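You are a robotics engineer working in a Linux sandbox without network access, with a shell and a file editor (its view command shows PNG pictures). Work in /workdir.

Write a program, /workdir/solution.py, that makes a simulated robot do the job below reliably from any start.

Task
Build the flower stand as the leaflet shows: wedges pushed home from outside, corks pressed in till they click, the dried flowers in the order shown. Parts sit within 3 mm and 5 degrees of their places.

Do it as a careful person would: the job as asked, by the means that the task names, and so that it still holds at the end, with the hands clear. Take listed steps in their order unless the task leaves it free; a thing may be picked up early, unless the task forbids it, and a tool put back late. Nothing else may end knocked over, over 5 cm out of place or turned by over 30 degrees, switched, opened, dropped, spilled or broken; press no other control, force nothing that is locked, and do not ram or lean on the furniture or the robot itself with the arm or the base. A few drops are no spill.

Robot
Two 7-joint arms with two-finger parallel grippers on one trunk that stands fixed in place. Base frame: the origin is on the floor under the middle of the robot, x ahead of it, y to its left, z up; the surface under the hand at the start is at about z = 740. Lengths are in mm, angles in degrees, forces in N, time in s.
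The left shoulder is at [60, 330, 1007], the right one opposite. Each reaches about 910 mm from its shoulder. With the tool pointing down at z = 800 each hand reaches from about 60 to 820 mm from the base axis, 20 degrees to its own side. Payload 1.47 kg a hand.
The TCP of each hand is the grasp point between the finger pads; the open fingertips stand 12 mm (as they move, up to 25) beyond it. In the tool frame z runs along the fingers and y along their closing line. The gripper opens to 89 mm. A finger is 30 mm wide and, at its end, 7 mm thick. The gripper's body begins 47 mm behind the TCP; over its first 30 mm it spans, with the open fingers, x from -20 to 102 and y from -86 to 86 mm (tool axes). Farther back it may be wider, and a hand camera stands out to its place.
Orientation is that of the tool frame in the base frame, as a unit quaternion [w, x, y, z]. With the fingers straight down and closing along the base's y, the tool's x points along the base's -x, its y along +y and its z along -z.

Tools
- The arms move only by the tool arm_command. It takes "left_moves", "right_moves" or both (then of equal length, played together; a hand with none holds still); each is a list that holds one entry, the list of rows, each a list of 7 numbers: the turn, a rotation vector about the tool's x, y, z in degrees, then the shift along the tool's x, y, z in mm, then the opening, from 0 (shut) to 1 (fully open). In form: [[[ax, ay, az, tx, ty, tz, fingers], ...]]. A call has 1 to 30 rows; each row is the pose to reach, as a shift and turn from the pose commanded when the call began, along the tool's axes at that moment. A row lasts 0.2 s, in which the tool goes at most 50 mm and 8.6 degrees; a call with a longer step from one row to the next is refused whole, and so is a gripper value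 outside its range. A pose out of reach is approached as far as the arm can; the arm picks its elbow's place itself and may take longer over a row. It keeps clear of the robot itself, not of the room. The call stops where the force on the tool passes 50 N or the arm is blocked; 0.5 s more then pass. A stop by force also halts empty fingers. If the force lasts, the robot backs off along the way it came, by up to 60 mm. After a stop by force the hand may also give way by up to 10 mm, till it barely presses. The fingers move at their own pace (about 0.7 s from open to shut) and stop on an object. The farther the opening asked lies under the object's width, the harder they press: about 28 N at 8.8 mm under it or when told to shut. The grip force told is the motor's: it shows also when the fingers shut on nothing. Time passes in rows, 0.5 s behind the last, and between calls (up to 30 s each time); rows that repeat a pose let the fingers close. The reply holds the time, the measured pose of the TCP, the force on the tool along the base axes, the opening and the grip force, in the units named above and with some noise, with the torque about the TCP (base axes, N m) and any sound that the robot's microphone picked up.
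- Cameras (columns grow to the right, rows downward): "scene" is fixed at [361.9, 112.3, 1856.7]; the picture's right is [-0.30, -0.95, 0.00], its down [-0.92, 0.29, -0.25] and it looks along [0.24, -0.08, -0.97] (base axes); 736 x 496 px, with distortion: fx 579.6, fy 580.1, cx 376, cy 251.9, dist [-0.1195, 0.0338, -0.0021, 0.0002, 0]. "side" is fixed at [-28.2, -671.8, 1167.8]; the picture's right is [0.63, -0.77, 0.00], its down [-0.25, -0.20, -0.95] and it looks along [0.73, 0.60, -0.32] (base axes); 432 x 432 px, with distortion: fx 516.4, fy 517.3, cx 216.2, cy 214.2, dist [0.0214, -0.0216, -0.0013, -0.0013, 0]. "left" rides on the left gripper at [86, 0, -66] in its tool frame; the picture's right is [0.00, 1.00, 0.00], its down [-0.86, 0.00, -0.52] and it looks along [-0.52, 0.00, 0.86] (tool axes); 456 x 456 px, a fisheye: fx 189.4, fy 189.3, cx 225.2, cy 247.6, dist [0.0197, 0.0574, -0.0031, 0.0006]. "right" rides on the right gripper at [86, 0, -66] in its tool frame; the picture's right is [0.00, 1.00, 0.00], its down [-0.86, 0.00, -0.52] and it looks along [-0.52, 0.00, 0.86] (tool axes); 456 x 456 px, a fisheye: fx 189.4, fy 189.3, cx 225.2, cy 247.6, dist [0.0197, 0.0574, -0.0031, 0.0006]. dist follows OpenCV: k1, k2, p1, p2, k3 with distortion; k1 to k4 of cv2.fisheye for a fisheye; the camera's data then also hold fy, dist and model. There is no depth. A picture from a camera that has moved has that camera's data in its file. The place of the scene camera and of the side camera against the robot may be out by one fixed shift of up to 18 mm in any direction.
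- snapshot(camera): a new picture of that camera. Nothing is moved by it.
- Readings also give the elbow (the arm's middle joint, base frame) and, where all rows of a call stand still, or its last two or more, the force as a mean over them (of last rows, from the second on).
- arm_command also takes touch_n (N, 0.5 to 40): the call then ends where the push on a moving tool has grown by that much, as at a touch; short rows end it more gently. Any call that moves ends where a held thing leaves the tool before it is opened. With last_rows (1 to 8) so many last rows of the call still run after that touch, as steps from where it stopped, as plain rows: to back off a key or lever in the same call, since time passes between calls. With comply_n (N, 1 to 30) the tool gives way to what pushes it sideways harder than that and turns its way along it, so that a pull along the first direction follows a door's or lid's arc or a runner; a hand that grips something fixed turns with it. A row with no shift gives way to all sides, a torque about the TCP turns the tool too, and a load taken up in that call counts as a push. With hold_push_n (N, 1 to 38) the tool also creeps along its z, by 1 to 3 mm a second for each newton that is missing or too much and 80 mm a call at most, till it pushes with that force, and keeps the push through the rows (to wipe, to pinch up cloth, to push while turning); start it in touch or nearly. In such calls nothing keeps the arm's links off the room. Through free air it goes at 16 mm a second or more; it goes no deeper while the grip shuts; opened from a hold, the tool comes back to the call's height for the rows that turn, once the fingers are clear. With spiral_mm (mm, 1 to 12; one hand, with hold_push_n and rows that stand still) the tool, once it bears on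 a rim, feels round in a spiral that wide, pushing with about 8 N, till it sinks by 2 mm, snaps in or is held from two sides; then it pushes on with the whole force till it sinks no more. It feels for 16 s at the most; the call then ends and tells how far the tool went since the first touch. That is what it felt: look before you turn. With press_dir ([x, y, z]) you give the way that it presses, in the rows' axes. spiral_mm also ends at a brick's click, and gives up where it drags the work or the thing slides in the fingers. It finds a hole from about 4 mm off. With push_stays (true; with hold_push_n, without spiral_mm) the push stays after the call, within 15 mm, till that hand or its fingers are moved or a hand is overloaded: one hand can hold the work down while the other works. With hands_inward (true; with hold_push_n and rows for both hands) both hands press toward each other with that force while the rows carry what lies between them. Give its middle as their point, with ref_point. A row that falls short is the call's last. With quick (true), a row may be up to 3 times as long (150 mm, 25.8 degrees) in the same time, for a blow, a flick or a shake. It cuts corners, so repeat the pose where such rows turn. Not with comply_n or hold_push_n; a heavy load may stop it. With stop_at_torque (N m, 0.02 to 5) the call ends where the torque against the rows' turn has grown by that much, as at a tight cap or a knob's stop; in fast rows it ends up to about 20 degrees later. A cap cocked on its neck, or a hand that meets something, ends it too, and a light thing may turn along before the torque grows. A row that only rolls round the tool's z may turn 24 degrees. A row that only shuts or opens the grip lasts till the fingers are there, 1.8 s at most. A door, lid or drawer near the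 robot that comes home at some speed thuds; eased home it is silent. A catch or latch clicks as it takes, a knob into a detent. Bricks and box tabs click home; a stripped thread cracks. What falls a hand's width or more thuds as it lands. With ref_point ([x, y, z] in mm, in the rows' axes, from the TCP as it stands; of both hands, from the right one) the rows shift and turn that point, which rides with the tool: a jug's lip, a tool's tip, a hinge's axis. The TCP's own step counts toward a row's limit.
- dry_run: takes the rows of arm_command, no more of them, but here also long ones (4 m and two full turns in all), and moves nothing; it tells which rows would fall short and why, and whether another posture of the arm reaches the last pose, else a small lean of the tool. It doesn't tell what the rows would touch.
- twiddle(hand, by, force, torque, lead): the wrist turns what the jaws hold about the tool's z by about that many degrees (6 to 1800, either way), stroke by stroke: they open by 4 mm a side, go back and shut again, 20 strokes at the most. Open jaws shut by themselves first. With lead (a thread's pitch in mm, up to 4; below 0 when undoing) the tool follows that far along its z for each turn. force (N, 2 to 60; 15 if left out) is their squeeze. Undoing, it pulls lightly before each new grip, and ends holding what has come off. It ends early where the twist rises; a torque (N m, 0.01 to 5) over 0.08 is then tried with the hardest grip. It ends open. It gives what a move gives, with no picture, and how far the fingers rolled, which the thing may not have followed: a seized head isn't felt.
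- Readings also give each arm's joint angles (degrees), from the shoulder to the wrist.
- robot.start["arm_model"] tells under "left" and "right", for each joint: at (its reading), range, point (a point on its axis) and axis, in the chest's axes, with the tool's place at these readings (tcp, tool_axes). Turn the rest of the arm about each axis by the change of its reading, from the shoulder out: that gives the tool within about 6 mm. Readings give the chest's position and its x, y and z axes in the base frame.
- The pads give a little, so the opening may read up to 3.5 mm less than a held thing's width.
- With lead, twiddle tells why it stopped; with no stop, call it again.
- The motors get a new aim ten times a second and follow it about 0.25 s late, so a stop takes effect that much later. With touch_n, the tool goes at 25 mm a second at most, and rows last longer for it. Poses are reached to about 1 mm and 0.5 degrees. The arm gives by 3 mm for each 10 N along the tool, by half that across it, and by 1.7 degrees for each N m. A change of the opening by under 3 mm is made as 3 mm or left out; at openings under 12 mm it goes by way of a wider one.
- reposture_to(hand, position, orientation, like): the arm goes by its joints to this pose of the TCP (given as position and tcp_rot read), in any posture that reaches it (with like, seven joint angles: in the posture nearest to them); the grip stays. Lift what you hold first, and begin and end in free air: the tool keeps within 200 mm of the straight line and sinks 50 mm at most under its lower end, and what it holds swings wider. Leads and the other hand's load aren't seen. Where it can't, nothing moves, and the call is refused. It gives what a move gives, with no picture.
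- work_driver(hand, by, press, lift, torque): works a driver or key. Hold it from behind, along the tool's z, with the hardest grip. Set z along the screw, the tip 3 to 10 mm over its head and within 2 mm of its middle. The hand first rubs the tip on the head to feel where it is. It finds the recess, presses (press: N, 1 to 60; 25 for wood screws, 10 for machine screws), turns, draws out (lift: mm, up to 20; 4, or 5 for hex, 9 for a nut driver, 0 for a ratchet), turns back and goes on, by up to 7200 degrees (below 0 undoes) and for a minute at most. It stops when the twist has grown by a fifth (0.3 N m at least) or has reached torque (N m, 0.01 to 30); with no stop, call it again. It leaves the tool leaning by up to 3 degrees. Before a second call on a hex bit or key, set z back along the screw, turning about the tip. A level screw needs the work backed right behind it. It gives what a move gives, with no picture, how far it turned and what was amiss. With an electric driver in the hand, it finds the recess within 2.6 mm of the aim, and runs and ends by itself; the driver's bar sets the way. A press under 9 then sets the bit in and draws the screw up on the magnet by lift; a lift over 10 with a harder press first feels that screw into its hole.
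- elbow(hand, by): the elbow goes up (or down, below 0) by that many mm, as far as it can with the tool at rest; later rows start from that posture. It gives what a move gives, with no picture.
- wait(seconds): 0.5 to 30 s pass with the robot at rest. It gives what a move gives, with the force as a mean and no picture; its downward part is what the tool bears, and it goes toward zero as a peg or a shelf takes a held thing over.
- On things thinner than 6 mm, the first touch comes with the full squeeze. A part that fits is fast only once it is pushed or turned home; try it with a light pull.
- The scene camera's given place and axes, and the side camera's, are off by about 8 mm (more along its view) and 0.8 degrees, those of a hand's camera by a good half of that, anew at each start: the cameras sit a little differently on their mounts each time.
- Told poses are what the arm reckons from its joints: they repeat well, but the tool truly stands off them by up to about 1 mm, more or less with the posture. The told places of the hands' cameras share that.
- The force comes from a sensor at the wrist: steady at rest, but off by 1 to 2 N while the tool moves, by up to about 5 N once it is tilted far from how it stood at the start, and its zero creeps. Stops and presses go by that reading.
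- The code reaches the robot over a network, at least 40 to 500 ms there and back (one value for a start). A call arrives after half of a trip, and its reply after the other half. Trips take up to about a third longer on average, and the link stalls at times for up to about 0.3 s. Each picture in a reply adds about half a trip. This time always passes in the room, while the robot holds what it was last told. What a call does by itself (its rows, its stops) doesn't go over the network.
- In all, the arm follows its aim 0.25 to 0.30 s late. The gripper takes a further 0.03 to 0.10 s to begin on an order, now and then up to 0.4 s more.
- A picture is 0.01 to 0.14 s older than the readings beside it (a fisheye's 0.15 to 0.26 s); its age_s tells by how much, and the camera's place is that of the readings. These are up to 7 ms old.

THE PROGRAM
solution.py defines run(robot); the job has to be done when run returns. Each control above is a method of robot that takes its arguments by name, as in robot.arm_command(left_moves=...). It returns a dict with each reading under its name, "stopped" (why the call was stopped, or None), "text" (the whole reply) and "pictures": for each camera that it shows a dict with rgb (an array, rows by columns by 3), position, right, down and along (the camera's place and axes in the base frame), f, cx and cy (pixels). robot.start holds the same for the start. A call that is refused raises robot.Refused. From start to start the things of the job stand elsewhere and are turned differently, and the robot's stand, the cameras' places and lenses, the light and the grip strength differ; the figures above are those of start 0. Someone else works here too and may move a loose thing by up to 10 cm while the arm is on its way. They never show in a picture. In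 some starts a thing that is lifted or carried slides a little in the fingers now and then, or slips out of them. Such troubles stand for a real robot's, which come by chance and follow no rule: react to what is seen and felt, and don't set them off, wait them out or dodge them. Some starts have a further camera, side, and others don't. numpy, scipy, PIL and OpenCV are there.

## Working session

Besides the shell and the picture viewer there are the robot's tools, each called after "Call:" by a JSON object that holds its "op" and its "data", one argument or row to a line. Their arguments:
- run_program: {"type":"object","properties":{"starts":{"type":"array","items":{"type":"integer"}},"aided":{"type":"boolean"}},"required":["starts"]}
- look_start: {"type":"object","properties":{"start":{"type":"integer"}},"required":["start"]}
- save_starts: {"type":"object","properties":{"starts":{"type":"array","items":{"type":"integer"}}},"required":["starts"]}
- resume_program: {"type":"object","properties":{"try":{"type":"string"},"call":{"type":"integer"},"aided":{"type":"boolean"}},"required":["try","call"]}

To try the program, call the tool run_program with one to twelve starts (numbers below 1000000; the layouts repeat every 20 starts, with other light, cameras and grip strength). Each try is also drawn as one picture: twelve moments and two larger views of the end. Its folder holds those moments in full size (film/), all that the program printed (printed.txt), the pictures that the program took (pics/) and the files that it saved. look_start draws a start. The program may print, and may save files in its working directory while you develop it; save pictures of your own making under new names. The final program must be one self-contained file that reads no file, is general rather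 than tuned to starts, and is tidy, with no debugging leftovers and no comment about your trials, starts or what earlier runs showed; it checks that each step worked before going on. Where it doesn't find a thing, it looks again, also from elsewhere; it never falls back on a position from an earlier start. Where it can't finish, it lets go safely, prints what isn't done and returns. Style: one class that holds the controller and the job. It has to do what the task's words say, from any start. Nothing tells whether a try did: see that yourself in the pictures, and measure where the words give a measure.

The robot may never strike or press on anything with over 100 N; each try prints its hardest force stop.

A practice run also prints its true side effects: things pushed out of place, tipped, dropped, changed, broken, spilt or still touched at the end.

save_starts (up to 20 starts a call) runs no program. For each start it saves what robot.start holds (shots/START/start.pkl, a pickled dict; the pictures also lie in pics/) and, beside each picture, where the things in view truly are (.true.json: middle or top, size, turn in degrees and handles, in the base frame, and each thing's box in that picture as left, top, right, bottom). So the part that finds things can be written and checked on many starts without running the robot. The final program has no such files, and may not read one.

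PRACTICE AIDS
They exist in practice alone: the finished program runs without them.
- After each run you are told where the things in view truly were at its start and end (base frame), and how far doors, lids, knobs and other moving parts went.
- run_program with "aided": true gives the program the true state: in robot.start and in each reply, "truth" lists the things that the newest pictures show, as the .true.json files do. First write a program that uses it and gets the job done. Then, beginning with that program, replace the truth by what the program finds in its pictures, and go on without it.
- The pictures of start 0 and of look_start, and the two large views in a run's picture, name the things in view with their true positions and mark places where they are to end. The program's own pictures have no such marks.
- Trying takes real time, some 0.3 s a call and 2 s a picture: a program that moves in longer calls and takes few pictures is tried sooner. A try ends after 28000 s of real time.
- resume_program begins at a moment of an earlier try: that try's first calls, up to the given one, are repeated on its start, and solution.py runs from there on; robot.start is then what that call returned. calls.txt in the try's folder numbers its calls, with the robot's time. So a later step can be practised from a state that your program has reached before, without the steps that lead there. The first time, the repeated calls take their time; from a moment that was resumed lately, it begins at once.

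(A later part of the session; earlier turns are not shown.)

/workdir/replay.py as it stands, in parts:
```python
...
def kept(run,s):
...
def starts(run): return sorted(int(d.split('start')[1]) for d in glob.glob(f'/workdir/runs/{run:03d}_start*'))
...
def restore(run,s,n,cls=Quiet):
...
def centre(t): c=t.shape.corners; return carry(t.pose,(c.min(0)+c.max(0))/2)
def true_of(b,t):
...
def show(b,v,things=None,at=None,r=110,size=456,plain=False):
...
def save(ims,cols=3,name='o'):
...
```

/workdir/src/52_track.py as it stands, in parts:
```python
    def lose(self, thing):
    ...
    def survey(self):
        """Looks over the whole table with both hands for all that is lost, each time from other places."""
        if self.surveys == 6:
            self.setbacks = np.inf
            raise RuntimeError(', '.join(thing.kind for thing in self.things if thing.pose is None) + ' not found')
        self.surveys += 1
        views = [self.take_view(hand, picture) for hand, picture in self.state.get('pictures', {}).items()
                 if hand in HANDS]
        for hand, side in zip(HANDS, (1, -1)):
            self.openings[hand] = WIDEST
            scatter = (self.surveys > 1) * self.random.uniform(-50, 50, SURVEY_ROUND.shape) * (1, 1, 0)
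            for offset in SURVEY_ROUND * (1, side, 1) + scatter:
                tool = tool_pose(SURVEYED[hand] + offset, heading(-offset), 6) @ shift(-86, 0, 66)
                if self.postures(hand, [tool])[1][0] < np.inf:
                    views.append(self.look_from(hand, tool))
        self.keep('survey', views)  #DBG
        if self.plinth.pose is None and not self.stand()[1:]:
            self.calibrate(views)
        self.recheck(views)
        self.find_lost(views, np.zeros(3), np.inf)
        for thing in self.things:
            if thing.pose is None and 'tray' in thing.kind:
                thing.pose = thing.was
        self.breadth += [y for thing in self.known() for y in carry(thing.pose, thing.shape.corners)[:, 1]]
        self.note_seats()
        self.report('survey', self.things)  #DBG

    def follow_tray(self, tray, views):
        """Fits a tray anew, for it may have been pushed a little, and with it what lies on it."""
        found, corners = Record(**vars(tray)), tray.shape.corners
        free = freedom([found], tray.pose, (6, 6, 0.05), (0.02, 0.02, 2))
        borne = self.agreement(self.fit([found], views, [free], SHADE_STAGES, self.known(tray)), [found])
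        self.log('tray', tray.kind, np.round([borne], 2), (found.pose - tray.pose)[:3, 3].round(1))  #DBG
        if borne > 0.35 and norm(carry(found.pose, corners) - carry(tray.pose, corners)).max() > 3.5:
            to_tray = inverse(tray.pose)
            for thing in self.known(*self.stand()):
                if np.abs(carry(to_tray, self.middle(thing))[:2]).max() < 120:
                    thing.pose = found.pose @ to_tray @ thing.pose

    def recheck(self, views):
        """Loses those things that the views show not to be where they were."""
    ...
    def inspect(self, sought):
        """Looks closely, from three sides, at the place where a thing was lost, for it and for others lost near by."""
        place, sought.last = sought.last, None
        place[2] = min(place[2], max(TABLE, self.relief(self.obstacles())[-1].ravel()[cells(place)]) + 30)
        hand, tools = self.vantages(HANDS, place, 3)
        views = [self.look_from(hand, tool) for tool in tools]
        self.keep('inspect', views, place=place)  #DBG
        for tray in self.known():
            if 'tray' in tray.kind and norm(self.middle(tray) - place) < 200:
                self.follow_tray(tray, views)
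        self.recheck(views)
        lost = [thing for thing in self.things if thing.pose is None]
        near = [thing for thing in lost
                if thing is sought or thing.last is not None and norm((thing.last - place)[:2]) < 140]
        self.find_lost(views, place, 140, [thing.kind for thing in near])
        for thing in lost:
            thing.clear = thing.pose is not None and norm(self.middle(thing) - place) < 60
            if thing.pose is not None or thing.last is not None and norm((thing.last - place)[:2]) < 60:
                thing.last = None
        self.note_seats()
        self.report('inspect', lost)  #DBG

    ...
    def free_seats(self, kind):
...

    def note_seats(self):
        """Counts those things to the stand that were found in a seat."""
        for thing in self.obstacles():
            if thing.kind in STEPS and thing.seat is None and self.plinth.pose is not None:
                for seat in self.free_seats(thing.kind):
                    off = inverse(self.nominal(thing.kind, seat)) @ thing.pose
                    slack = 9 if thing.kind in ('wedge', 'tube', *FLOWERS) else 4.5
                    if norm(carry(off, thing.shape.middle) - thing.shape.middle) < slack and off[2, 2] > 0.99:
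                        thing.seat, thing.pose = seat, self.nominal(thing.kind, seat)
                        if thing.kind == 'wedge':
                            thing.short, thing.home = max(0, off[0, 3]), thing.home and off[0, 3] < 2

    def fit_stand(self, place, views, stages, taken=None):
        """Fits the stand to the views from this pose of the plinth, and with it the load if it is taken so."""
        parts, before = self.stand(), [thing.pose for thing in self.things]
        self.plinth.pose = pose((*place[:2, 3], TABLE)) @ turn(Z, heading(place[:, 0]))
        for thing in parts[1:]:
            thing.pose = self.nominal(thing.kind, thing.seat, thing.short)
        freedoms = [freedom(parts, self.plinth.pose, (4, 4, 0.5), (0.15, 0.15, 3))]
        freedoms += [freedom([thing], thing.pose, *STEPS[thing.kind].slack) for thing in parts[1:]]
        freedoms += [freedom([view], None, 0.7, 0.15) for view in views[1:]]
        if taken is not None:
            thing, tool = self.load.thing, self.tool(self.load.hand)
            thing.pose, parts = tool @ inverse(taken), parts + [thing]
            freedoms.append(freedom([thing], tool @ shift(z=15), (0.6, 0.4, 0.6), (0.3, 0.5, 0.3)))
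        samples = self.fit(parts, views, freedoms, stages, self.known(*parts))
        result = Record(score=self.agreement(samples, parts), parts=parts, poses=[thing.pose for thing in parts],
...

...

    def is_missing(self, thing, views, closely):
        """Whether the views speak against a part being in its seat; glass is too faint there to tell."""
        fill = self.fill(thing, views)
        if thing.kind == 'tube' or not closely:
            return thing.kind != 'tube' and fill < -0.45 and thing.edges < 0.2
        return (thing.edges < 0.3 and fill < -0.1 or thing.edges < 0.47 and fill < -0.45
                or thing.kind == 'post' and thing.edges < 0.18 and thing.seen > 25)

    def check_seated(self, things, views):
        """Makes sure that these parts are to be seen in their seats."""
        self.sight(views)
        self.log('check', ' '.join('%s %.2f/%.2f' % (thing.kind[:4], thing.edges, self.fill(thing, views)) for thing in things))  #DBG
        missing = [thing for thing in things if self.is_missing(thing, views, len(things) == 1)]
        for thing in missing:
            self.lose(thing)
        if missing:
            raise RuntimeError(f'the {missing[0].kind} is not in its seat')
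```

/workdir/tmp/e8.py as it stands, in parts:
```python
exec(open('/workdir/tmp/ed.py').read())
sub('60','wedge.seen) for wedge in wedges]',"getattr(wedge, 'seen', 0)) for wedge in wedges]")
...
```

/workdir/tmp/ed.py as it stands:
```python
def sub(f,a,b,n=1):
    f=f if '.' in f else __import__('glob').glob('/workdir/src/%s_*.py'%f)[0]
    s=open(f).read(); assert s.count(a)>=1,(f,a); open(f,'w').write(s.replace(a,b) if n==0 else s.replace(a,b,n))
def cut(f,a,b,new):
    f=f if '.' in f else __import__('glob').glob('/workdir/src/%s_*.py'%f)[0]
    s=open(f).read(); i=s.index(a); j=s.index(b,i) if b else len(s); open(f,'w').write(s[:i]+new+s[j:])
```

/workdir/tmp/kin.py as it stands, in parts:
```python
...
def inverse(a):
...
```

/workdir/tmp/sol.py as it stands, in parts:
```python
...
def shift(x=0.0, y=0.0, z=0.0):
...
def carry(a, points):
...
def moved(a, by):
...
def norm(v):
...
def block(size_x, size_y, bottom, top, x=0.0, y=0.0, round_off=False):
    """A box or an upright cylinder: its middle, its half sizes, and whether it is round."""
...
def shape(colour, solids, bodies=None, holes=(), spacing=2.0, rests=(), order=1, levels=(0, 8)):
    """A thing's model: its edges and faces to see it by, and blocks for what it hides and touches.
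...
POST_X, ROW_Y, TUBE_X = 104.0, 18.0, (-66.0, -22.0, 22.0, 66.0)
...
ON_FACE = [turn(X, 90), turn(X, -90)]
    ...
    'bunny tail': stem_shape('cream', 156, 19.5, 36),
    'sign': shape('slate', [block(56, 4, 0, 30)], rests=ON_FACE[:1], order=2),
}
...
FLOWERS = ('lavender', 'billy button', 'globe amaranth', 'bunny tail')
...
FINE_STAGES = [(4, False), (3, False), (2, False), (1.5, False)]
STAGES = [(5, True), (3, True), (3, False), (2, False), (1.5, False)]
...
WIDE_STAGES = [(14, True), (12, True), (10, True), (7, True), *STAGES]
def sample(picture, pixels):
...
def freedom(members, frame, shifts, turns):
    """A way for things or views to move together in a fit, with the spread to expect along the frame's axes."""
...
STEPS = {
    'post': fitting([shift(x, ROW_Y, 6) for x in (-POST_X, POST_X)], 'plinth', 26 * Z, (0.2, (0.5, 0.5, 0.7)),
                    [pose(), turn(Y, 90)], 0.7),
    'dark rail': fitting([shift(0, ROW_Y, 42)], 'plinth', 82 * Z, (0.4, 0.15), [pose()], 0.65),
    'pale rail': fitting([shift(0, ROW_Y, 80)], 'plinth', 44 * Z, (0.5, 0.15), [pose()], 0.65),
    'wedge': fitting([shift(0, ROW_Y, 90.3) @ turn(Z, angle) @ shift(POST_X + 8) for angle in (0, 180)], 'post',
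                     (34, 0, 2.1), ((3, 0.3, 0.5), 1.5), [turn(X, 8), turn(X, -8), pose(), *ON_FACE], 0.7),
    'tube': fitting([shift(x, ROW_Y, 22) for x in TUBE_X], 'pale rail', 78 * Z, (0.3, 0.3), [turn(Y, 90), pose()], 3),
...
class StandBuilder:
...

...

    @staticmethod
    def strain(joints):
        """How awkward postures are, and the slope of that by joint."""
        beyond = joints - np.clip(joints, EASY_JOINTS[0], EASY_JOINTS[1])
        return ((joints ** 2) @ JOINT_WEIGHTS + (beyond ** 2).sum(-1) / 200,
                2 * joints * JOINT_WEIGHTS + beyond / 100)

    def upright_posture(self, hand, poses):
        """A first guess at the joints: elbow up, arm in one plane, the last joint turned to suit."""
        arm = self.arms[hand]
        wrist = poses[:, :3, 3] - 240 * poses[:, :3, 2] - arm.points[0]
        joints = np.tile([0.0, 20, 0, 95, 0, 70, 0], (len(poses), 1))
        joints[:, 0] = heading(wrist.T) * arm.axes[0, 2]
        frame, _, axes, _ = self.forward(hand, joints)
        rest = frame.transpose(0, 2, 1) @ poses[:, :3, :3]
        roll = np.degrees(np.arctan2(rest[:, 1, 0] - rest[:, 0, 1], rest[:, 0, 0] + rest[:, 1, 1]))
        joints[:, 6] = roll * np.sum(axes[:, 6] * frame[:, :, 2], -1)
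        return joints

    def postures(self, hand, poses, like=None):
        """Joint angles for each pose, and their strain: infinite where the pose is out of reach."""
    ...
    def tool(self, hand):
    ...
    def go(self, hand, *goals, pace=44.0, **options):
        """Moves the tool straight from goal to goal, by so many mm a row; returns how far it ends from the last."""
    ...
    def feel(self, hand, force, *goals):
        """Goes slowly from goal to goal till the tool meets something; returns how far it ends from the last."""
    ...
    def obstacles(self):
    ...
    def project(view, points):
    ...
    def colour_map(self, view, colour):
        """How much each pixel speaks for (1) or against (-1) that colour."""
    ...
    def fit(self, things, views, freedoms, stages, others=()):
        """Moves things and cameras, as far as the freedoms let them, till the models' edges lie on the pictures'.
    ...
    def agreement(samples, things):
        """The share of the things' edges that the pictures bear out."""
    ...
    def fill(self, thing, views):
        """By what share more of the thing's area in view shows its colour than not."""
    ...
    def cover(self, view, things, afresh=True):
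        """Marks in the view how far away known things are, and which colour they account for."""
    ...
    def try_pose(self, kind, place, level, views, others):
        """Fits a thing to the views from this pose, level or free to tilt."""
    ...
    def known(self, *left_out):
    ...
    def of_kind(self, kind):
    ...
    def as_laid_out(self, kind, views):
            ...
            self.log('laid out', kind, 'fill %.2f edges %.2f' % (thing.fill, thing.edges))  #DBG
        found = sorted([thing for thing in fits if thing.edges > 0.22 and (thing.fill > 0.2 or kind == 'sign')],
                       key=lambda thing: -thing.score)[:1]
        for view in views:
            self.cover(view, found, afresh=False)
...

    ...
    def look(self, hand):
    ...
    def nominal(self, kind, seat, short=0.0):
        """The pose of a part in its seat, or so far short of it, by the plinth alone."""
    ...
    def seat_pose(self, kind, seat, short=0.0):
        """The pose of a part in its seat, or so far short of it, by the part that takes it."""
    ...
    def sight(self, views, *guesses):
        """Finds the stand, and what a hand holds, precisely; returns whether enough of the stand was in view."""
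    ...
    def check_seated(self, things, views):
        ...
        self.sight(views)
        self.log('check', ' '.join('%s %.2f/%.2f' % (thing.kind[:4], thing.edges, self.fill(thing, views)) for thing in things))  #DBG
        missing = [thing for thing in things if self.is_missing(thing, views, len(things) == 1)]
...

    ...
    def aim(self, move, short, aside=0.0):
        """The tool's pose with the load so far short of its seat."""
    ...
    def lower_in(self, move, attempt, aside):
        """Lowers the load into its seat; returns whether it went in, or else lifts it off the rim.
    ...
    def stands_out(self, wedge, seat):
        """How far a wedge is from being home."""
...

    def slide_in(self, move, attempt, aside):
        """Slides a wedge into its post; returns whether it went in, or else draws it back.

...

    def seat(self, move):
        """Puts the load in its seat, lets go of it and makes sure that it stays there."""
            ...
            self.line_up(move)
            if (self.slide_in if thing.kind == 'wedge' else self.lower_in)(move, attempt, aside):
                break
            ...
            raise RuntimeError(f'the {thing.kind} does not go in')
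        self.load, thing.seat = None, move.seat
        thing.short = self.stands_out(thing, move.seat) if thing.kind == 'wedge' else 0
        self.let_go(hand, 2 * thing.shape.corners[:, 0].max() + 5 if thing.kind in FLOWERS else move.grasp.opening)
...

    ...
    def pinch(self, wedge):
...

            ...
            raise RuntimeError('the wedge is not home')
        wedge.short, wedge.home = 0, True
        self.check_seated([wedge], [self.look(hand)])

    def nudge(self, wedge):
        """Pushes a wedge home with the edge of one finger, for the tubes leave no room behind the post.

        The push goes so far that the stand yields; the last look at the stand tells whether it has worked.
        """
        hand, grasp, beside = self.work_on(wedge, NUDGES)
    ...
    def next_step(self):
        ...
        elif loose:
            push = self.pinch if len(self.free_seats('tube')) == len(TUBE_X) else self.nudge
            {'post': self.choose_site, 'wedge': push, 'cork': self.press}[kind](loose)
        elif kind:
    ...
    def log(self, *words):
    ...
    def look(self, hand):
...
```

```bash
cd /workdir; grep -h 'wedge out' runs/01[1-3]_*/log.txt | awk '{print int($4)}' | sort -n | uniq -c | tr '\n' ';'; echo; grep -h 'pinch out' runs/01[1-3]_*/log.txt | awk '{print int($4)}' | sort -n | uniq -c | tr '\n' ';'; echo; grep -h ' tray .* tray ' runs/01[2-3]_*/log.txt | grep -v -e survey -e search -e inspect| awk '{print $5}' | tr -d '[]' | sort -n | tr '\n' ' '; echo; grep -n -A12 'SETBACK' runs/013_start115/log.txt | cut -c1-260 | head -70
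```

```text
      1 1;      1 2;      1 3;      1 4;      3 5;     40 6;     20 7;      3 8;      1 9;      1 10;      1 13;      1 14;      1 15;      1 16;      2 18;      1 19;      1 20;      2 22;      3 23;      1 24;      1 27;      2 28;      1 29;      1 30;      1 31;      4 32;      6 33;
     29 0;      5 1;      2 2;      5 3;      5 4;      7 5;     21 6;     19 7;     19 8;
0.09 0.09 0.09 0.09 0.09 0.09 0.1 0.1 0.1 0.1 0.1 0.1 0.1 0.1 0.11 0.11 0.12 0.23 0.31 0.32 0.33 0.35 0.35 0.36 0.38 0.38 0.41 0.41 0.41 0.41 0.41 0.42 0.42 0.43 0.44 0.45 0.48 0.49 0.49 0.5 0.5 0.5 0.5 0.51 0.51 0.51 0.51 0.51 0.52 0.52 0.52 0.52 0.52 0.52 0.52 0.53 0.53 0.53 0.53 0.53 0.53 0.53 0.53 0.53 0.53 0.53 0.53 0.54 0.54 0.54 0.54 0.54 0.54 0.54 0.54 0.54 0.55 0.55 0.55 0.55 0.55 0.55 0.55 0.55 0.55 0.55 0.55 0.56 0.56 0.56 0.56 0.56 0.56 0.56 0.56 0.56 0.56 0.56 0.56 0.56 0.56 0.57 0.57 0.57 0.57 0.58 0.58 0.58 0.58 0.58 0.58 0.58 0.58 0.58 0.58 0.58 0.58 0.58 0.58 0.59 0.59 0.59 0.59 0.59 0.59 0.59 0.59 0.59 0.59 0.6 0.6 0.6 0.6 0.6 0.6 0.61 0.61 0.61 0.61 0.61 0.61 0.61 0.62 0.62 0.62 0.62 0.62 0.62 0.62 0.62 0.63 0.63 0.63 0.63 0.63 0.64 0.64 0.64 0.64 0.64 0.64 0.65 0.65 0.65 0.65 0.65 0.66 0.67 0.67 0.67 0.67 0.68 0.68 0.68 0.69 0.7 0.7 
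427: 498.7 SETBACK the wedge slipped out of the fingers
428- 505.2    #215 r rows24 [ 428.3 -387.5  824.8] lean 0 J [-12  -4   4 148   1  36  31] F [-0.1, 0.4, -0.4] T [-0.04, -0.02, 0.0] w 88.8  
429- 505.2    #216 look right
430- 509.9    #217 r rows18 [ 447.  -397.8  828.6] lean 25 J [ -9  12   7 126 -20  63 -29] F [-1.2, 1.0, -0.2] T [-0.14, -0.16, 0.08] w 88.8  
431- 509.9    #218 look right
432- 514.6    #219 r rows18 [ 453.5 -418.4  824.5] lean 0 J [ -22    2    9  142    0   37 -132] F [-0.3, 0.6, -0.5] T [-0.09, -0.05, -0.01] w 88.8  
433- 514.6    #220 look right
434- 514.6   keep 37 inspect
435- 514.6 search wedge 95 83 [ 442.9 -403.3  743. ] fill 0.96 edges 0.63 True
436- 514.6   inspect wedge (442.9 -403.3 743.0) y85 t90L ERR[0.9 -0.3 0.0 y0 t0]
437- 514.6 PLAN wedge right seat None cost 32.8 grasp 35  [ 443. -403.  743.] park [438.  13. 740.]
438- 526.0    #221 r rows24 [ 435.3 -403.1  825.5] lean 0 J [-20  -2   9 146   1  36  -7] F [0.1, 0.3, -0.3] T [-0.03, 0.0, 0.0] w 43.3  
439- 526.0    #222 look right
--
772: 912.5 SETBACK the cork is not where it was
773- 919.2    #391 r rows25 [ 532.  -316.5  806. ] lean 0 J [  -2   15    4  128   -1   37 -137] F [-0.2, 0.0, -0.7] T [0.0, -0.03, -0.01] w 88.8  
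774- 919.2    #392 look right
775- 924.3    #393 r rows20 [ 518.6 -298.8  808.4] lean 25 J [ 20  24  -9 114 -17  61 -38] F [-0.9, 0.5, -0.6] T [-0.1, -0.12, 0.06] w 88.8  
776- 924.3    #394 look right
777- 929.5    #395 r rows21 [ 500.6 -291.3  805.4] lean 0 J [ 23  11 -18 134   6  36  41] F [0.0, 0.2, -0.6] T [-0.02, 0.0, -0.01] w 88.8  
778- 929.5    #396 look right
779- 929.5   keep 76 inspect
780- 929.5 tray parts tray [0.6] [1.6 1.1 0. ]
781- 929.5 search cork 326 249 [ 516.8 -301.8  753.2] fill 0.95 edges 0.59 False
782- 929.5   inspect cork (516.8 -301.8 753.2) y-86 t59
783- 929.5 PLAN cork right seat 3 cost 4.0 grasp 10  [ 517. -302.  753.] 
784- 933.9    #397 r rows1 [ 500.5 -290.8  830.4] lean 0 J [ 23   7 -18 134   4  39  42] F [0.0, 0.1, -0.6] T [0.0, 0.0, -0.01] w 35.9  
--
795: 950.1 SETBACK the cork slipped out of the fingers
796- 952.0    #405 r rows1 [ 518.3 -326.4  916.9] lean 29 J [-21   7   9 120  30  65  58] F [0.4, -0.1, -0.4] T [0.05, 0.05, 0.01] w 88.8  
797- 954.2    #406 r repost [ 511.8 -303.9  835.8] lean 25 J [ -8   1  14 149  43   8 125] F [1.0, 0.2, -1.7] T [0.04, 0.04, 0.04] w 88.8  
798- 954.2    #407 look right
799- 955.5    #408 r rows1 [ 511.6 -304.1  835.9] lean 25 J [ -8   1  14 149  43   8 125] F [1.0, -0.4, -1.6] T [0.1, 0.05, 0.04] w 88.8  
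800- 958.0    #409 r repost [ 519.5 -306.5  836.5] lean 25 J [-12  19   6 115  21  62  42] F [0.2, 0.0, -0.2] T [0.02, 0.04, 0.0] w 88.8  
801- 958.0    #410 look right
802- 962.7    #411 r rows18 [ 498.  -310.   832.9] lean 0 J [ -9   6  12 134  -2  40 -15] F [0.1, 0.0, -0.9] T [0.0, 0.02, -0.01] w 88.8  
803- 962.7    #412 look right
804- 962.7   keep 78 inspect
805- 962.7 tray parts tray [0.62] [1.2 0.9 0. ]
806- 962.7 search cork 421 341 [ 534.9 -260.3  759.6] fill 0.97 edges 0.56 False
807- 962.7   inspect cork (534.9 -260.3 759.6) y70 t179
--
860:1038.4 SETBACK the fingers missed the cork
861-1039.7    #443 l rows1 [ 492.1 -250.7  831.1] lean 31 J [ 40  49  26  79 -61  46 -95] F [-0.6, 1.8, 1.0] T [-0.29, 0.04, -0.08] w 36.3  
862-1042.0    #444 l repost [621.2 103.5 988. ] lean 32 J [ 18  18  16  98 -41  60 -64] F [-1.3, 1.8, 1.3] T [-0.37, -0.06, -0.1] w 36.3  
863-1043.5    #445 l repost [ 483.7  396.8 1075.3] lean 23 J [ -5 -14   7 117 -22  75 -32] F [-1.1, 1.8, 2.2] T [-0.41, -0.12, -0.02] w 36.3  
864-1045.1    #446 l repost [ 259.9  458.6 1079.6] lean 0 J [-33 -47   0 137   0  91   2] F [-1.3, 1.6, 1.3] T [-0.24, -0.17, 0.02] w 36.3  
865-1049.3    #447 r rows17 [ 536.  -265.7  818. ] lean 25 J [-18  19  18 122  25  48  61] F [0.3, 0.0, -0.4] T [0.03, 0.05, 0.02] w 88.8  
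866-1049.3    #448 look right
867-1053.8    #449 r rows17 [ 539.7 -259.9  818.3] lean 25 J [-12  35  24  95  -9  78  14] F [-1.0, 0.7, 0.0] T [-0.09, -0.15, 0.04] w 88.8  
868-1053.8    #450 look right
869-1058.5    #451 r rows18 [ 532.1 -279.9  814.5] lean 0 J [-34  19  41 126 -19  41 -60] F [0.2, 0.1, -0.7] T [-0.01, 0.03, 0.0] w 88.8  
870-1058.5    #452 look right
871-1058.5   keep 84 inspect
872-1058.5 tray parts tray [0.56] [2.4 0.5 0. ]
--
886:1084.0 SETBACK the fingers missed the cork
887-1085.7    #460 r rows1 [ 494.5 -259.1  832. ] lean 29 J [ -19    1   21  149  -74    4 -100] F [1.2, -0.2, -2.0] T [0.03, 0.01, 0.01] w 88.8  
888-1087.6    #461 r repost [ 533.  -259.6  817.7] lean 25 J [ 22  10  -9 136 -46  25 -86] F [0.6, 0.0, -2.0] T [-0.07, -0.01, -0.01] w 88.8  
889-1087.6    #462 look right
890-1093.5    #463 r rows24 [ 517.9 -270.3  814.9] lean 0 J [ 18  12 -10 130   4  38 -16] F [0.1, 0.4, -0.8] T [-0.05, 0.02, 0.0] w 88.8  
891-1093.5    #464 look right
892-1098.2    #465 r rows18 [ 539.8 -267.5  817.5] lean 25 J [ 14  25 -17 111  32  64  39] F [-0.1, 0.4, -0.4] T [-0.02, 0.0, 0.0] w 88.8  
893-1098.2    #466 look right
894-1098.2   keep 86 inspect
895-1098.2 tray parts tray [0.59] [1.9 0.2 0. ]
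896-1098.2 search cork 391 321 [ 539.7 -262.9  759.5] fill 0.95 edges 0.56 False
897-1098.2   inspect cork (539.7 -262.9 759.5) y-28 t179
898-1098.2 way out cork 629 [2.] []
--
```

```bash
cd /workdir; cat > tmp/e1.py <<'EOF'
exec(open('/workdir/tmp/ed.py').read())
# A
sub('17', "(34, 0, 2.1)", "(38, 0, 2.3)")
cut('60', "    def slide_in(", "    def seat(", '''    def slide_in(self, move, aside):
        """Slides a wedge into its post; returns whether it went in, or else draws it back.

        Its tip first feels for the top of the rail. The stand yields before a wedge that misses, so it is the camera
        that tells.
        """
        hand, load, way = move.hand, self.load, self.seat_pose('wedge', move.seat)[:3, 0]
        over = self.aim(move, 28, aside[0])
        self.go(hand, moved(self.tool(hand), 5 * Z), moved(over, 5 * Z), pace=5)
        if self.go(hand, moved(over, -8 * Z), pace=1.5, touch_n=2.5) > 1.5:
            load.taken = load.grasp.pose = shift(z=(self.tool(hand) - over)[2, 3] + 2) @ load.grasp.pose
        rise = (self.aim(move, 28, aside[0]) - over)[2, 3]  #DBG
        before, goal = (moved(self.aim(move, short, aside[0]), aside[1] * Z) for short in (28, move.grasp.short))
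        self.go(hand, before, pace=5)
        self.feel(hand, 5, moved(before, -way), goal)
        self.sight([self.look(hand)], *[moved(self.plinth.pose, -pushed * way) for pushed in range(4, 30, 4)])
        out = self.stands_out(move.thing, move.seat)
        self.log('wedge out %.1f rise %.1f' % (out, rise), aside)  #DBG
        if out > 9.5:
            self.go(hand, moved(self.tool(hand), (38 - out) * (way + Z / 16)), pace=10)
        return out <= 9.5

''')
sub('60', "            if (self.slide_in if thing.kind == 'wedge' else self.lower_in)(move, attempt, aside):",
          "            if self.slide_in(move, aside) if thing.kind == 'wedge' else self.lower_in(move, attempt, aside):")
sub('60', "        self.load, thing.seat = None, move.seat\n", "        self.load, thing.seat, thing.clear = None, move.seat, False\n")
# D
sub('50', "        found = sorted([thing for thing in fits if thing.edges > 0.22 and (thing.fill > 0.2 or kind == 'sign')],\n                       key=lambda thing: -thing.score)[:1]\n",
"""        found = [thing for thing in sorted(fits, key=lambda thing: -thing.score) if thing.edges > 0.22
                 and (thing.fill > 0.2 or kind == 'sign' or thing.level and thing.edges > 0.38)][:1]
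""")
# G
sub('12', "'sign': shape('slate', [block(56, 4, 0, 30)], rests=ON_FACE[:1], order=2),", "'sign': shape('slate', [block(56, 4, 0, 30)], rests=ON_FACE[:1], order=2, levels=(0, 8, 16)),")
EOF
python3 tmp/e1.py; grep -n "SETBACK" runs/013_start115/log.txt; grep -n -B6 -A22 "bunny tail is not in" runs/013_start115/log.txt | grep -v '#[0-9]* [lr] r' | cut -c1-330
```

```text
427: 498.7 SETBACK the wedge slipped out of the fingers
772: 912.5 SETBACK the cork is not where it was
795: 950.1 SETBACK the cork slipped out of the fingers
860:1038.4 SETBACK the fingers missed the cork
886:1084.0 SETBACK the fingers missed the cork
900:1098.2 SETBACK a pose is out of reach
1016:1298.6 SETBACK the billy button is not where it was
1127:1429.9 SETBACK the bunny tail is not in its seat
1122-1429.9    #599 look left
1123-1429.9   keep 108 sight
1124-1429.9 sight 0.52 0.50  moved 2.0 plin 0.58/32 pale 0.59/101 dark 0.44/71 post 0.36/41 post 0.29/17 lave 0.53/47 bill 0.44/48 glob 0.44/48 bunn 0.21/44 tube 0.36/12 tube 0.38/22 tube 0.31/13 tube 0.37/25 cork 0.46/44 cork 0.65/38 cork 0.56/45 cork 0.56/41 wedg 0.32/15 wedg 0.35/12
1125-1429.9   sight plinth (537.3 105.8 750.7) y-57 t0L ERR[0.3 -1.2 -0.3 y0 t0] | wedge (610.7 26.7 840.1) y-57 t0 ERR[-0.3 -0.3 0.1 y0 t0]
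1126-1429.9 check bunn 0.21/-0.16
1127:1429.9 SETBACK the bunny tail is not in its seat
1132-1439.2    #604 look left
1134-1444.6    #606 look left
1136-1450.6    #608 look left
1137-1450.6   keep 109 inspect
1138-1450.6 laid out bunny tail fill -0.46 edges 0.01
1139-1450.6 laid out bunny tail fill -0.75 edges 0.02
1140-1450.6 laid out bunny tail fill -1.03 edges 0.02
1141-1450.6 laid out bunny tail fill -0.99 edges 0.06
1142-1450.6 search bunny tail 84 6 [538.2 141.3 891.2] fill -0.27 edges 0.08 False
1143-1450.6 search bunny tail 78 5 [600.4  74.9 817.3] fill -0.94 edges 0.48 False
1144-1450.6 search bunny tail 73 6 [583.6  61.3 835.9] fill -0.29 edges 0.07 False
1145-1450.6 search bunny tail 67 6 [527.7 150.7 850.9] fill -0.53 edges 0.19 False
1146-1450.6 search bunny tail 61 5 [582.6  60.1 836.8] fill -0.30 edges 0.10 False
1147-1450.6   inspect bunny tail LOST
```

```bash
cd /workdir; cat > tmp/t25.py <<'EOF'
from replay import *
b,views,k=restore(13,115,109)
t=b.of_kind('bunny tail')[0]; print(k['more'], t.was, true_of(b,Record(kind=t.kind,shape=t.shape,pose=t.was)))
for v in views: b.cover(v,b.known())
f=b.try_pose(t.kind,t.was,False,views,b.known()); print(f.edges,f.fill,centre(f), b.fill(f,views))
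t.pose=f.pose
at=carry(f.pose,(0,0,135))
ims=[show(b,v,[t],at=at,r=90,size=300) for v in views]
b2,v2,k2=restore(13,115,108); t2=b2.of_kind('bunny tail')[0]
ims.append(show(b2,v2[0],[t2],at=at,r=130,size=300))
ims+=[show(b,v,[t],at=at,r=90,size=300,plain=True) for v in views]+[show(b2,v2[0],[t2],at=at,r=130,size=300,plain=True)]
save(ims,4)
for v in views+v2:
    bb=b if v in views else b2
    bb.colour_map(v,'cream'); px=bb.project(v,carry(f.pose,[(0,0,130),(0,0,140),(0,0,148)])); print(sample(v.tints,px[None])[0].round(3).tolist(), sample(v.rgb,px[None])[0].round().tolist())
EOF
./py tmp/t25.py
```

```text
{'place': array([589.84,  59.46, 895.07])} [[  0.55   0.84   0.01 588.71]
 [ -0.84   0.55  -0.01  60.51]
 [ -0.01  -0.     1.   764.77]
 [  0.     0.     0.     1.  ]] {'name': 'bunny tail stem', 'centre': [589.0, 63.0, 844.0], 'size': [20.0, 19.0, 156.0], 'yaw': -31.0, 'tilt': 5, 'foot_top_z': [765.0, 923.0]}
0.28723274286949557 0.1013352466881393 [592.9   60.12 843.59] 0.33543433598463557
[[0.26899999380111694, 0.041999999433755875, -0.296999990940094], [0.22100000083446503, 0.03099999949336052, -0.17000000178813934], [0.19699999690055847, 0.02199999988079071, -0.15600000321865082]] [[112.0, 104.0, 77.0], [126.0, 117.0, 90.0], [127.0, 119.0, 93.0]]Traceback (most recent call last):
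  File "/workdir/tmp/t25.py", line 14, in <module>
    bb=b if v in views else b2
            ^^^^^^^^^^
ValueError: The truth value of an array with more than one element is ambiguous. Use a.any() or a.all()
```

View /workdir/tmp/o.png

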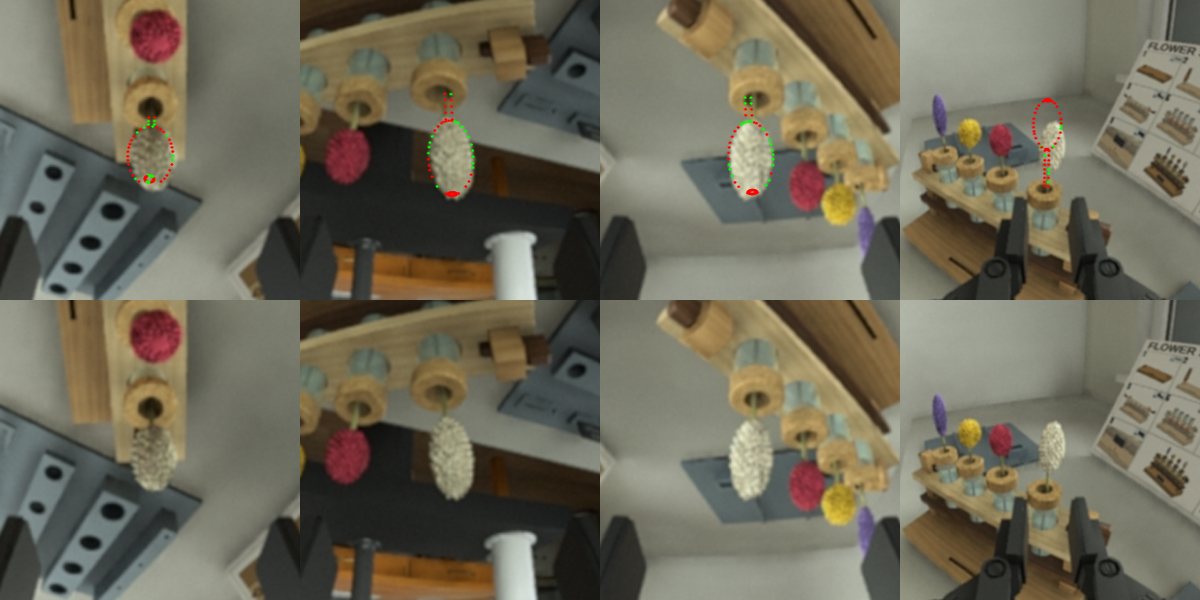

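```bash
cd /workdir; cat > tmp/t26.py <<'EOF'
from replay import *
def refit(b,t,views,stages):
    c=Record(**vars(t)); free=freedom([c],c.pose,*STEPS[c.kind].slack)
    e=b.agreement(b.fit([c],views,[free],stages,b.known(t)),[c]); p=t.pose; t.pose=c.pose; f=b.fill(t,views); t.pose=p
    return e,f
run=int(sys.argv[1])
for s in starts(run):
    R=kept(run,s); seen=set()
    for n,k in R.K.items():
        if k['tag']!='sight' or k['load']: continue
        new=[t['kind'] for t in k['things'] if t['kind'] in FLOWERS and t['seat'] is not None and t['kind'] not in seen]
        if not new or len(k['views'])>1: continue
        seen|=set(new); b,views,k=restore(run,s,n)
        try: b.sight(views)
        except RuntimeError: continue
        t=b.of_kind(new[0])[0]
        out=[(t.edges,b.fill(t,views)),refit(b,t,views,STAGES),refit(b,t,views,WIDE_STAGES)]
        neg=[]
        i=FLOWERS.index(new[0])
        if i<3:
            o=b.of_kind(FLOWERS[3])[0]; o.pose=b.nominal(FLOWERS[3],0); neg=[refit(b,o,views,FINE_STAGES),refit(b,o,views,WIDE_STAGES)]
        print(s,n,new[0][:4],*['%.2f/%.2f'%x for x in out],'| neg',*['%.2f/%.2f'%x for x in neg],flush=True)
EOF
(./py tmp/t26.py 12 > tmp/o1.txt 2>&1 &  ./py tmp/t26.py 13 > tmp/o2.txt 2>&1; wait); cat tmp/o1.txt tmp/o2.txt | sort -k3,3 -s
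```

```text
82 73 bill 0.49/0.56 0.49/0.55 0.48/0.55 | neg 0.10/-0.87 0.16/-0.83
84 79 bill 0.39/0.65 0.44/0.67 0.44/0.67 | neg 0.06/-0.79 0.04/-0.83
85 85 bill 0.37/0.56 0.38/0.58 0.38/0.57 | neg 0.11/-0.51 0.10/-0.51
86 81 bill 0.50/0.65 0.52/0.64 0.52/0.64 | neg 0.07/-0.84 0.10/-0.84
89 92 bill 0.48/0.69 0.48/0.69 0.49/0.69 | neg 0.09/-0.57 0.09/-0.45
90 73 bill 0.46/0.46 0.45/0.47 0.45/0.47 | neg 0.24/0.15 0.28/0.19
91 76 bill 0.41/0.53 0.42/0.54 0.42/0.54 | neg 0.14/-0.87 0.15/-0.86
96 85 bill 0.18/0.23 0.41/0.67 0.42/0.67 | neg 0.18/-0.87 0.27/-0.85
99 77 bill 0.16/0.22 0.45/0.65 0.47/0.66 | neg 0.02/-0.76 0.02/-0.76
140 77 bill 0.40/0.64 0.41/0.64 0.41/0.64 | neg 0.01/-0.72 0.01/-0.72
101 88 bill 0.38/0.51 0.42/0.53 0.42/0.53 | neg 0.07/-0.86 0.10/-0.85
103 80 bill 0.41/0.65 0.41/0.65 0.42/0.65 | neg 0.03/-0.75 0.01/-0.73
105 86 bill 0.15/0.15 0.41/0.57 0.41/0.57 | neg 0.07/-0.84 0.15/-0.77
112 87 bill 0.39/0.65 0.42/0.68 0.42/0.68 | neg 0.03/-0.73 0.04/-0.74
113 90 bill 0.38/0.52 0.41/0.54 0.41/0.54 | neg 0.04/-0.80 0.10/-0.77
114 76 bill 0.33/0.71 0.32/0.76 0.32/0.76 | neg 0.21/-0.86 0.15/-0.86
115 101 bill 0.17/0.04 0.40/0.62 0.40/0.62 | neg 0.20/-0.82 0.25/-0.76
116 86 bill 0.37/0.63 0.37/0.63 0.38/0.63 | neg 0.02/-0.70 0.02/-0.70
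118 76 bill 0.43/0.51 0.43/0.51 0.43/0.51 | neg 0.08/-0.86 0.14/-0.84
82 82 bunn 0.32/0.72 0.31/0.72 0.20/0.52 | neg
84 85 bunn 0.30/0.62 0.30/0.62 0.30/0.62 | neg
85 92 bunn 0.45/0.50 0.45/0.51 0.46/0.51 | neg
86 88 bunn 0.26/0.40 0.29/0.39 0.29/0.39 | neg
89 102 bunn 0.20/0.34 0.34/0.54 0.35/0.54 | neg
90 79 bunn 0.12/0.08 0.28/0.42 0.28/0.42 | neg
91 83 bunn 0.22/0.60 0.28/0.65 0.27/0.66 | neg
99 83 bunn 0.44/0.69 0.44/0.69 0.44/0.69 | neg
140 83 bunn 0.32/0.45 0.31/0.46 0.31/0.46 | neg
101 95 bunn 0.23/0.40 0.26/0.49 0.25/0.49 | neg
103 86 bunn 0.42/0.14 0.42/0.14 0.42/0.14 | neg
105 93 bunn 0.29/0.75 0.30/0.75 0.30/0.75 | neg
112 93 bunn 0.33/0.41 0.34/0.42 0.33/0.42 | neg
113 96 bunn 0.14/0.41 0.28/0.59 0.27/0.59 | neg
114 83 bunn 0.18/0.53 0.29/0.72 0.29/0.72 | neg
115 108 bunn 0.21/-0.16 0.36/-0.16 0.36/-0.16 | neg
118 82 bunn 0.18/0.34 0.20/0.46 0.19/0.44 | neg
82 79 glob 0.36/0.65 0.35/0.70 0.36/0.69 | neg 0.20/-0.47 0.16/-0.46
84 82 glob 0.48/0.76 0.48/0.75 0.48/0.75 | neg 0.12/-0.73 0.12/-0.73
85 89 glob 0.45/0.74 0.45/0.74 0.44/0.74 | neg 0.01/-0.72 0.01/-0.70
86 85 glob 0.49/0.80 0.49/0.80 0.50/0.80 | neg 0.15/-0.61 0.12/-0.63
89 96 glob 0.38/0.74 0.41/0.80 0.41/0.80 | neg 0.12/-0.65 0.05/-0.68
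90 76 glob 0.35/0.65 0.40/0.75 0.41/0.75 | neg 0.04/-0.84 0.10/-0.82
91 80 glob 0.48/0.58 0.49/0.58 0.49/0.58 | neg 0.01/-0.49 0.00/-0.48
96 88 glob 0.57/0.62 0.57/0.60 0.57/0.60 | neg 0.04/-0.79 0.03/-0.81
99 80 glob 0.36/0.83 0.45/0.83 0.45/0.83 | neg 0.05/-0.79 0.10/-0.80
140 80 glob 0.41/0.79 0.48/0.80 0.48/0.80 | neg 0.01/-0.78 0.16/-0.79
101 91 glob 0.38/0.68 0.42/0.74 0.41/0.74 | neg 0.04/-0.78 0.09/-0.76
103 83 glob 0.35/0.80 0.39/0.82 0.38/0.82 | neg 0.04/-0.79 0.07/-0.80
105 90 glob 0.52/0.65 0.54/0.63 0.54/0.63 | neg 0.01/-0.78 0.01/-0.83
112 90 glob 0.43/0.71 0.40/0.73 0.40/0.74 | neg 0.03/-0.77 0.14/-0.78
113 93 glob 0.51/0.61 0.53/0.59 0.53/0.59 | neg 0.04/-0.62 0.02/-0.61
114 80 glob 0.19/0.23 0.43/0.78 0.43/0.78 | neg 0.12/-0.64 0.08/-0.63
115 105 glob 0.42/0.75 0.42/0.74 0.42/0.75 | neg 0.01/-0.81 0.00/-0.80
116 89 glob 0.39/0.77 0.39/0.77 0.39/0.77 | neg 0.07/-0.78 0.05/-0.80
118 79 glob 0.34/0.74 0.37/0.74 0.37/0.74 | neg 0.08/-0.55 0.10/-0.75
82 70 lave 0.52/0.70 0.53/0.69 0.53/0.69 | neg 0.15/-0.72 0.20/-0.69
84 75 lave 0.52/0.78 0.53/0.78 0.44/0.83 | neg 0.17/-0.87 0.12/-0.87
85 82 lave 0.47/0.65 0.48/0.72 0.47/0.72 | neg 0.04/-0.85 0.10/-0.85
86 78 lave 0.43/0.82 0.43/0.82 0.43/0.82 | neg 0.15/-0.83 0.19/-0.81
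89 88 lave 0.35/0.78 0.40/0.83 0.40/0.83 | neg 0.13/0.37 0.14/0.37
90 69 lave 0.50/0.79 0.50/0.78 0.50/0.78 | neg 0.08/-0.72 0.08/-0.71
91 73 lave 0.46/0.80 0.47/0.80 0.46/0.80 | neg 0.08/-0.88 0.28/-0.87
96 82 lave 0.46/0.84 0.46/0.84 0.46/0.84 | neg 0.13/-0.87 0.18/-0.86
99 71 lave 0.40/0.83 0.40/0.82 0.39/0.82 | neg 0.09/-0.87 0.06/-0.86
140 73 lave 0.17/0.59 0.40/0.76 0.40/0.76 | neg 0.00/-0.29 0.00/-0.29
101 84 lave 0.13/0.09 0.41/0.77 0.38/0.84 | neg 0.10/-0.84 0.05/-0.83
103 74 lave 0.50/0.77 0.49/0.78 0.49/0.79 | neg 0.08/-0.86 0.11/-0.86
105 82 lave 0.41/0.83 0.41/0.83 0.41/0.83 | neg 0.08/-0.85 0.17/-0.84
112 83 lave 0.45/0.73 0.47/0.73 0.47/0.73 | neg 0.15/-0.43 0.15/-0.43
113 86 lave 0.48/0.70 0.43/0.76 0.44/0.76 | neg 0.04/-0.83 0.11/-0.83
114 73 lave 0.43/0.86 0.43/0.86 0.44/0.83 | neg 0.19/-0.87 0.23/-0.84
115 95 lave 0.38/0.87 0.47/0.87 0.39/0.87 | neg 0.15/-0.88 0.12/-0.88
116 82 lave 0.50/0.80 0.50/0.79 0.50/0.79 | neg 0.00/-0.27 0.00/-0.27
118 73 lave 0.44/0.56 0.44/0.56 0.44/0.56 | neg 0.03/-0.68 0.01/-0.68
```

```bash
cd /workdir; cat > tmp/e2.py <<'EOF'
exec(open('/workdir/tmp/ed.py').read())
# B
cut('52', "    def note_seats(", "    def fit_stand(", '''    @staticmethod
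    def sits(thing, off):
        """Whether a thing is in a seat from which it stands off so; a wedge may droop, with just its tip in the slot."""
        if thing.kind == 'wedge':
            return (np.abs(carry(off, (-24, 0, 3.5)) - (-17, 0, 5)) < (13, 5, 8)).all() and off.diagonal().min() > 0.9
        slack = 9 if thing.kind in ('tube', *FLOWERS) else 4.5
        return norm(carry(off, thing.shape.middle) - thing.shape.middle) < slack and off[2, 2] > 0.99

    def note_seats(self):
        """Counts those things to the stand that were found in a seat."""
        for thing in self.obstacles():
            if thing.kind in STEPS and thing.seat is None and self.plinth.pose is not None:
                for seat in self.free_seats(thing.kind):
                    off = inverse(self.nominal(thing.kind, seat)) @ thing.pose
                    if self.sits(thing, off):
                        thing.seat, thing.pose = seat, self.nominal(thing.kind, seat)
                        if thing.kind == 'wedge':
                            thing.short, thing.home = max(0, off[0, 3]), thing.home and off[0, 3] < 2

''')
cut('52', "    def is_missing(", None, '''    def is_missing(self, thing, views, closely):
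        """Whether the views speak against a part being in its seat; glass is too faint there to tell."""
        if thing.kind in FLOWERS:
            free = freedom([thing], thing.pose, *STEPS[thing.kind].slack)
            thing.edges = self.agreement(self.fit([thing], views, [free], STAGES, self.known(thing)), [thing])
        fill = self.fill(thing, views)
        if thing.kind == 'tube' or not closely:
            return thing.kind != 'tube' and fill < -0.45 and thing.edges < 0.2
        return (thing.edges < 0.3 and fill < -0.1 or thing.edges < 0.47 and fill < -0.45
                or thing.kind == 'post' and thing.edges < 0.18 and thing.seen > 25)

    def check_seated(self, things, views):
        """Makes sure that these parts are to be seen in their seats, unless a closer look has just shown that."""
        self.sight(views)
        missing = [thing for thing in things if self.is_missing(thing, views, len(things) == 1) and not thing.clear]
        self.log('check', ' '.join('%s %.2f/%.2f' % (thing.kind[:4], thing.edges, self.fill(thing, views)) for thing in things))  #DBG
        for thing in things:
            thing.clear = False
        for thing in missing:
            self.lose(thing)
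        if missing:
            raise RuntimeError(f'the {missing[0].kind} is not in its seat')
''')
sub('60', """        wedge.short, wedge.home = 0, True
        self.jolted = [other for other in self.jolted if other is not wedge]
""", """        wedge.short, wedge.home = (0, True) if self.behind_posts_taken() else (3, False)
        self.jolted = [other for other in self.jolted if other is not wedge]
""")
sub('60', """            push = self.pinch if len(self.free_seats('tube')) == len(TUBE_X) else self.nudge
""", """            push = self.nudge if self.behind_posts_taken() or loose.short > 10.5 else self.pinch
""")
sub('60', '''    def nudge(self, wedge):
        """Pushes a wedge home with the edge of one finger, for the tubes leave no room behind the post.

        The push goes so far that the stand yields; the last look at the stand tells whether it has worked.
        """''', '''    def behind_posts_taken(self):
        return any(tube.seat is not None for tube in self.of_kind('tube'))

    def nudge(self, wedge):
        """Pushes a wedge in with the edge of one finger, where it stands too far out to pinch or tubes are in the way.

        The push goes so far that the stand yields; the last look at the stand tells whether it has worked.
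        """''')
# E
cut('52', "        if borne > 0.35 and norm(", "            to_tray = inverse(tray.pose)", '''        if borne < 0.2 and self.surveys < 3:
            self.lose(tray)
            raise RuntimeError(f'the {tray.kind} is not where it was')
        if borne > 0.35 and norm(carry(found.pose, corners) - carry(tray.pose, corners)).max() > 3.5:
''')
sub('52', """        place, sought.last = sought.last, None
        place[2] =""", """        place = sought.last
        place[2] =""")
sub('52', """        self.recheck(views)
        lost = [thing for thing in self.things if thing.pose is None]
""", """        self.recheck(views)
        lost, sought.last = [thing for thing in self.things if thing.pose is None], None
""")
EOF
python3 tmp/e2.py; grep -n -A22 "def inspect" src/52_track.py; grep -h -B3 ' tray .* tray \[0\.[012]' runs/01[2-3]_*/log.txt | grep -e ' tray .* tray \[' | cut -c1-80; grep -l ' tray .* tray \[0\.[012]' runs/01[2-3]_*/log.txt
```

```text
63:    def inspect(self, sought):
64-        """Looks closely, from three sides, at the place where a thing was lost, for it and for others lost near by."""
65-        place = sought.last
66-        place[2] = min(place[2], max(TABLE, self.relief(self.obstacles())[-1].ravel()[cells(place)]) + 30)
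67-        hand, tools = self.vantages(HANDS, place, 3)
68-        views = [self.look_from(hand, tool) for tool in tools]
69-        self.keep('inspect', views, place=place)  #DBG
70-        for tray in self.known():
71-            if 'tray' in tray.kind and norm(self.middle(tray) - place) < 200:
72-                self.follow_tray(tray, views)
73-        self.recheck(views)
74-        lost, sought.last = [thing for thing in self.things if thing.pose is None], None
75-        near = [thing for thing in lost
76-                if thing is sought or thing.last is not None and norm((thing.last - place)[:2]) < 140]
77-        self.find_lost(views, place, 140, [thing.kind for thing in near])
78-        for thing in lost:
79-            thing.clear = thing.pose is not None and norm(self.middle(thing) - place) < 60
80-            if thing.pose is not None or thing.last is not None and norm((thing.last - place)[:2]) < 60:
81-                thing.last = None
82-        self.note_seats()
83-        self.report('inspect', lost)  #DBG
84-
85-    def confirm(self, thing, view):
 590.3 tray parts tray [0.23] [ 4.9 -0.6 -0. ]
 605.5 tray parts tray [0.12] [ 1.5 -3.5 -0. ]
 686.8 tray rail tray [0.11] [ 1.8  0.8 -0. ]
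 565.5 tray parts tray [0.1] [0.6 2.5 0. ]
 588.9 tray parts tray [0.1] [ 3.5 -0.7 -0. ]
 608.6 tray parts tray [0.1] [-1.2 -2.3 -0. ]
 626.5 tray parts tray [0.1] [ 1.4  1.3 -0. ]
 645.5 tray parts tray [0.09] [ 0.2  0.3 -0. ]
 700.1 tray parts tray [0.09] [-1.2  1.4  0. ]
 845.9 tray parts tray [0.1] [0.  1.4 0. ]
 864.7 tray parts tray [0.09] [-1.8  2.2 -0. ]
1070.9 tray parts tray [0.11] [ 3.9 -0.3 -0. ]
1124.7 tray parts tray [0.1] [ 2.1  0.4 -0. ]
1144.8 tray parts tray [0.09] [0.6 2.7 0. ]
1163.2 tray parts tray [0.1] [-0.4  2.5 -0. ]
1185.4 tray parts tray [0.09] [ 1.8  1.3 -0. ]
1207.3 tray parts tray [0.09] [0.2 1.7 0. ]
1229.1 tray parts tray [0.1] [-0.6  2.  -0. ]
runs/013_start107/log.txt
runs/013_start117/log.txt
```

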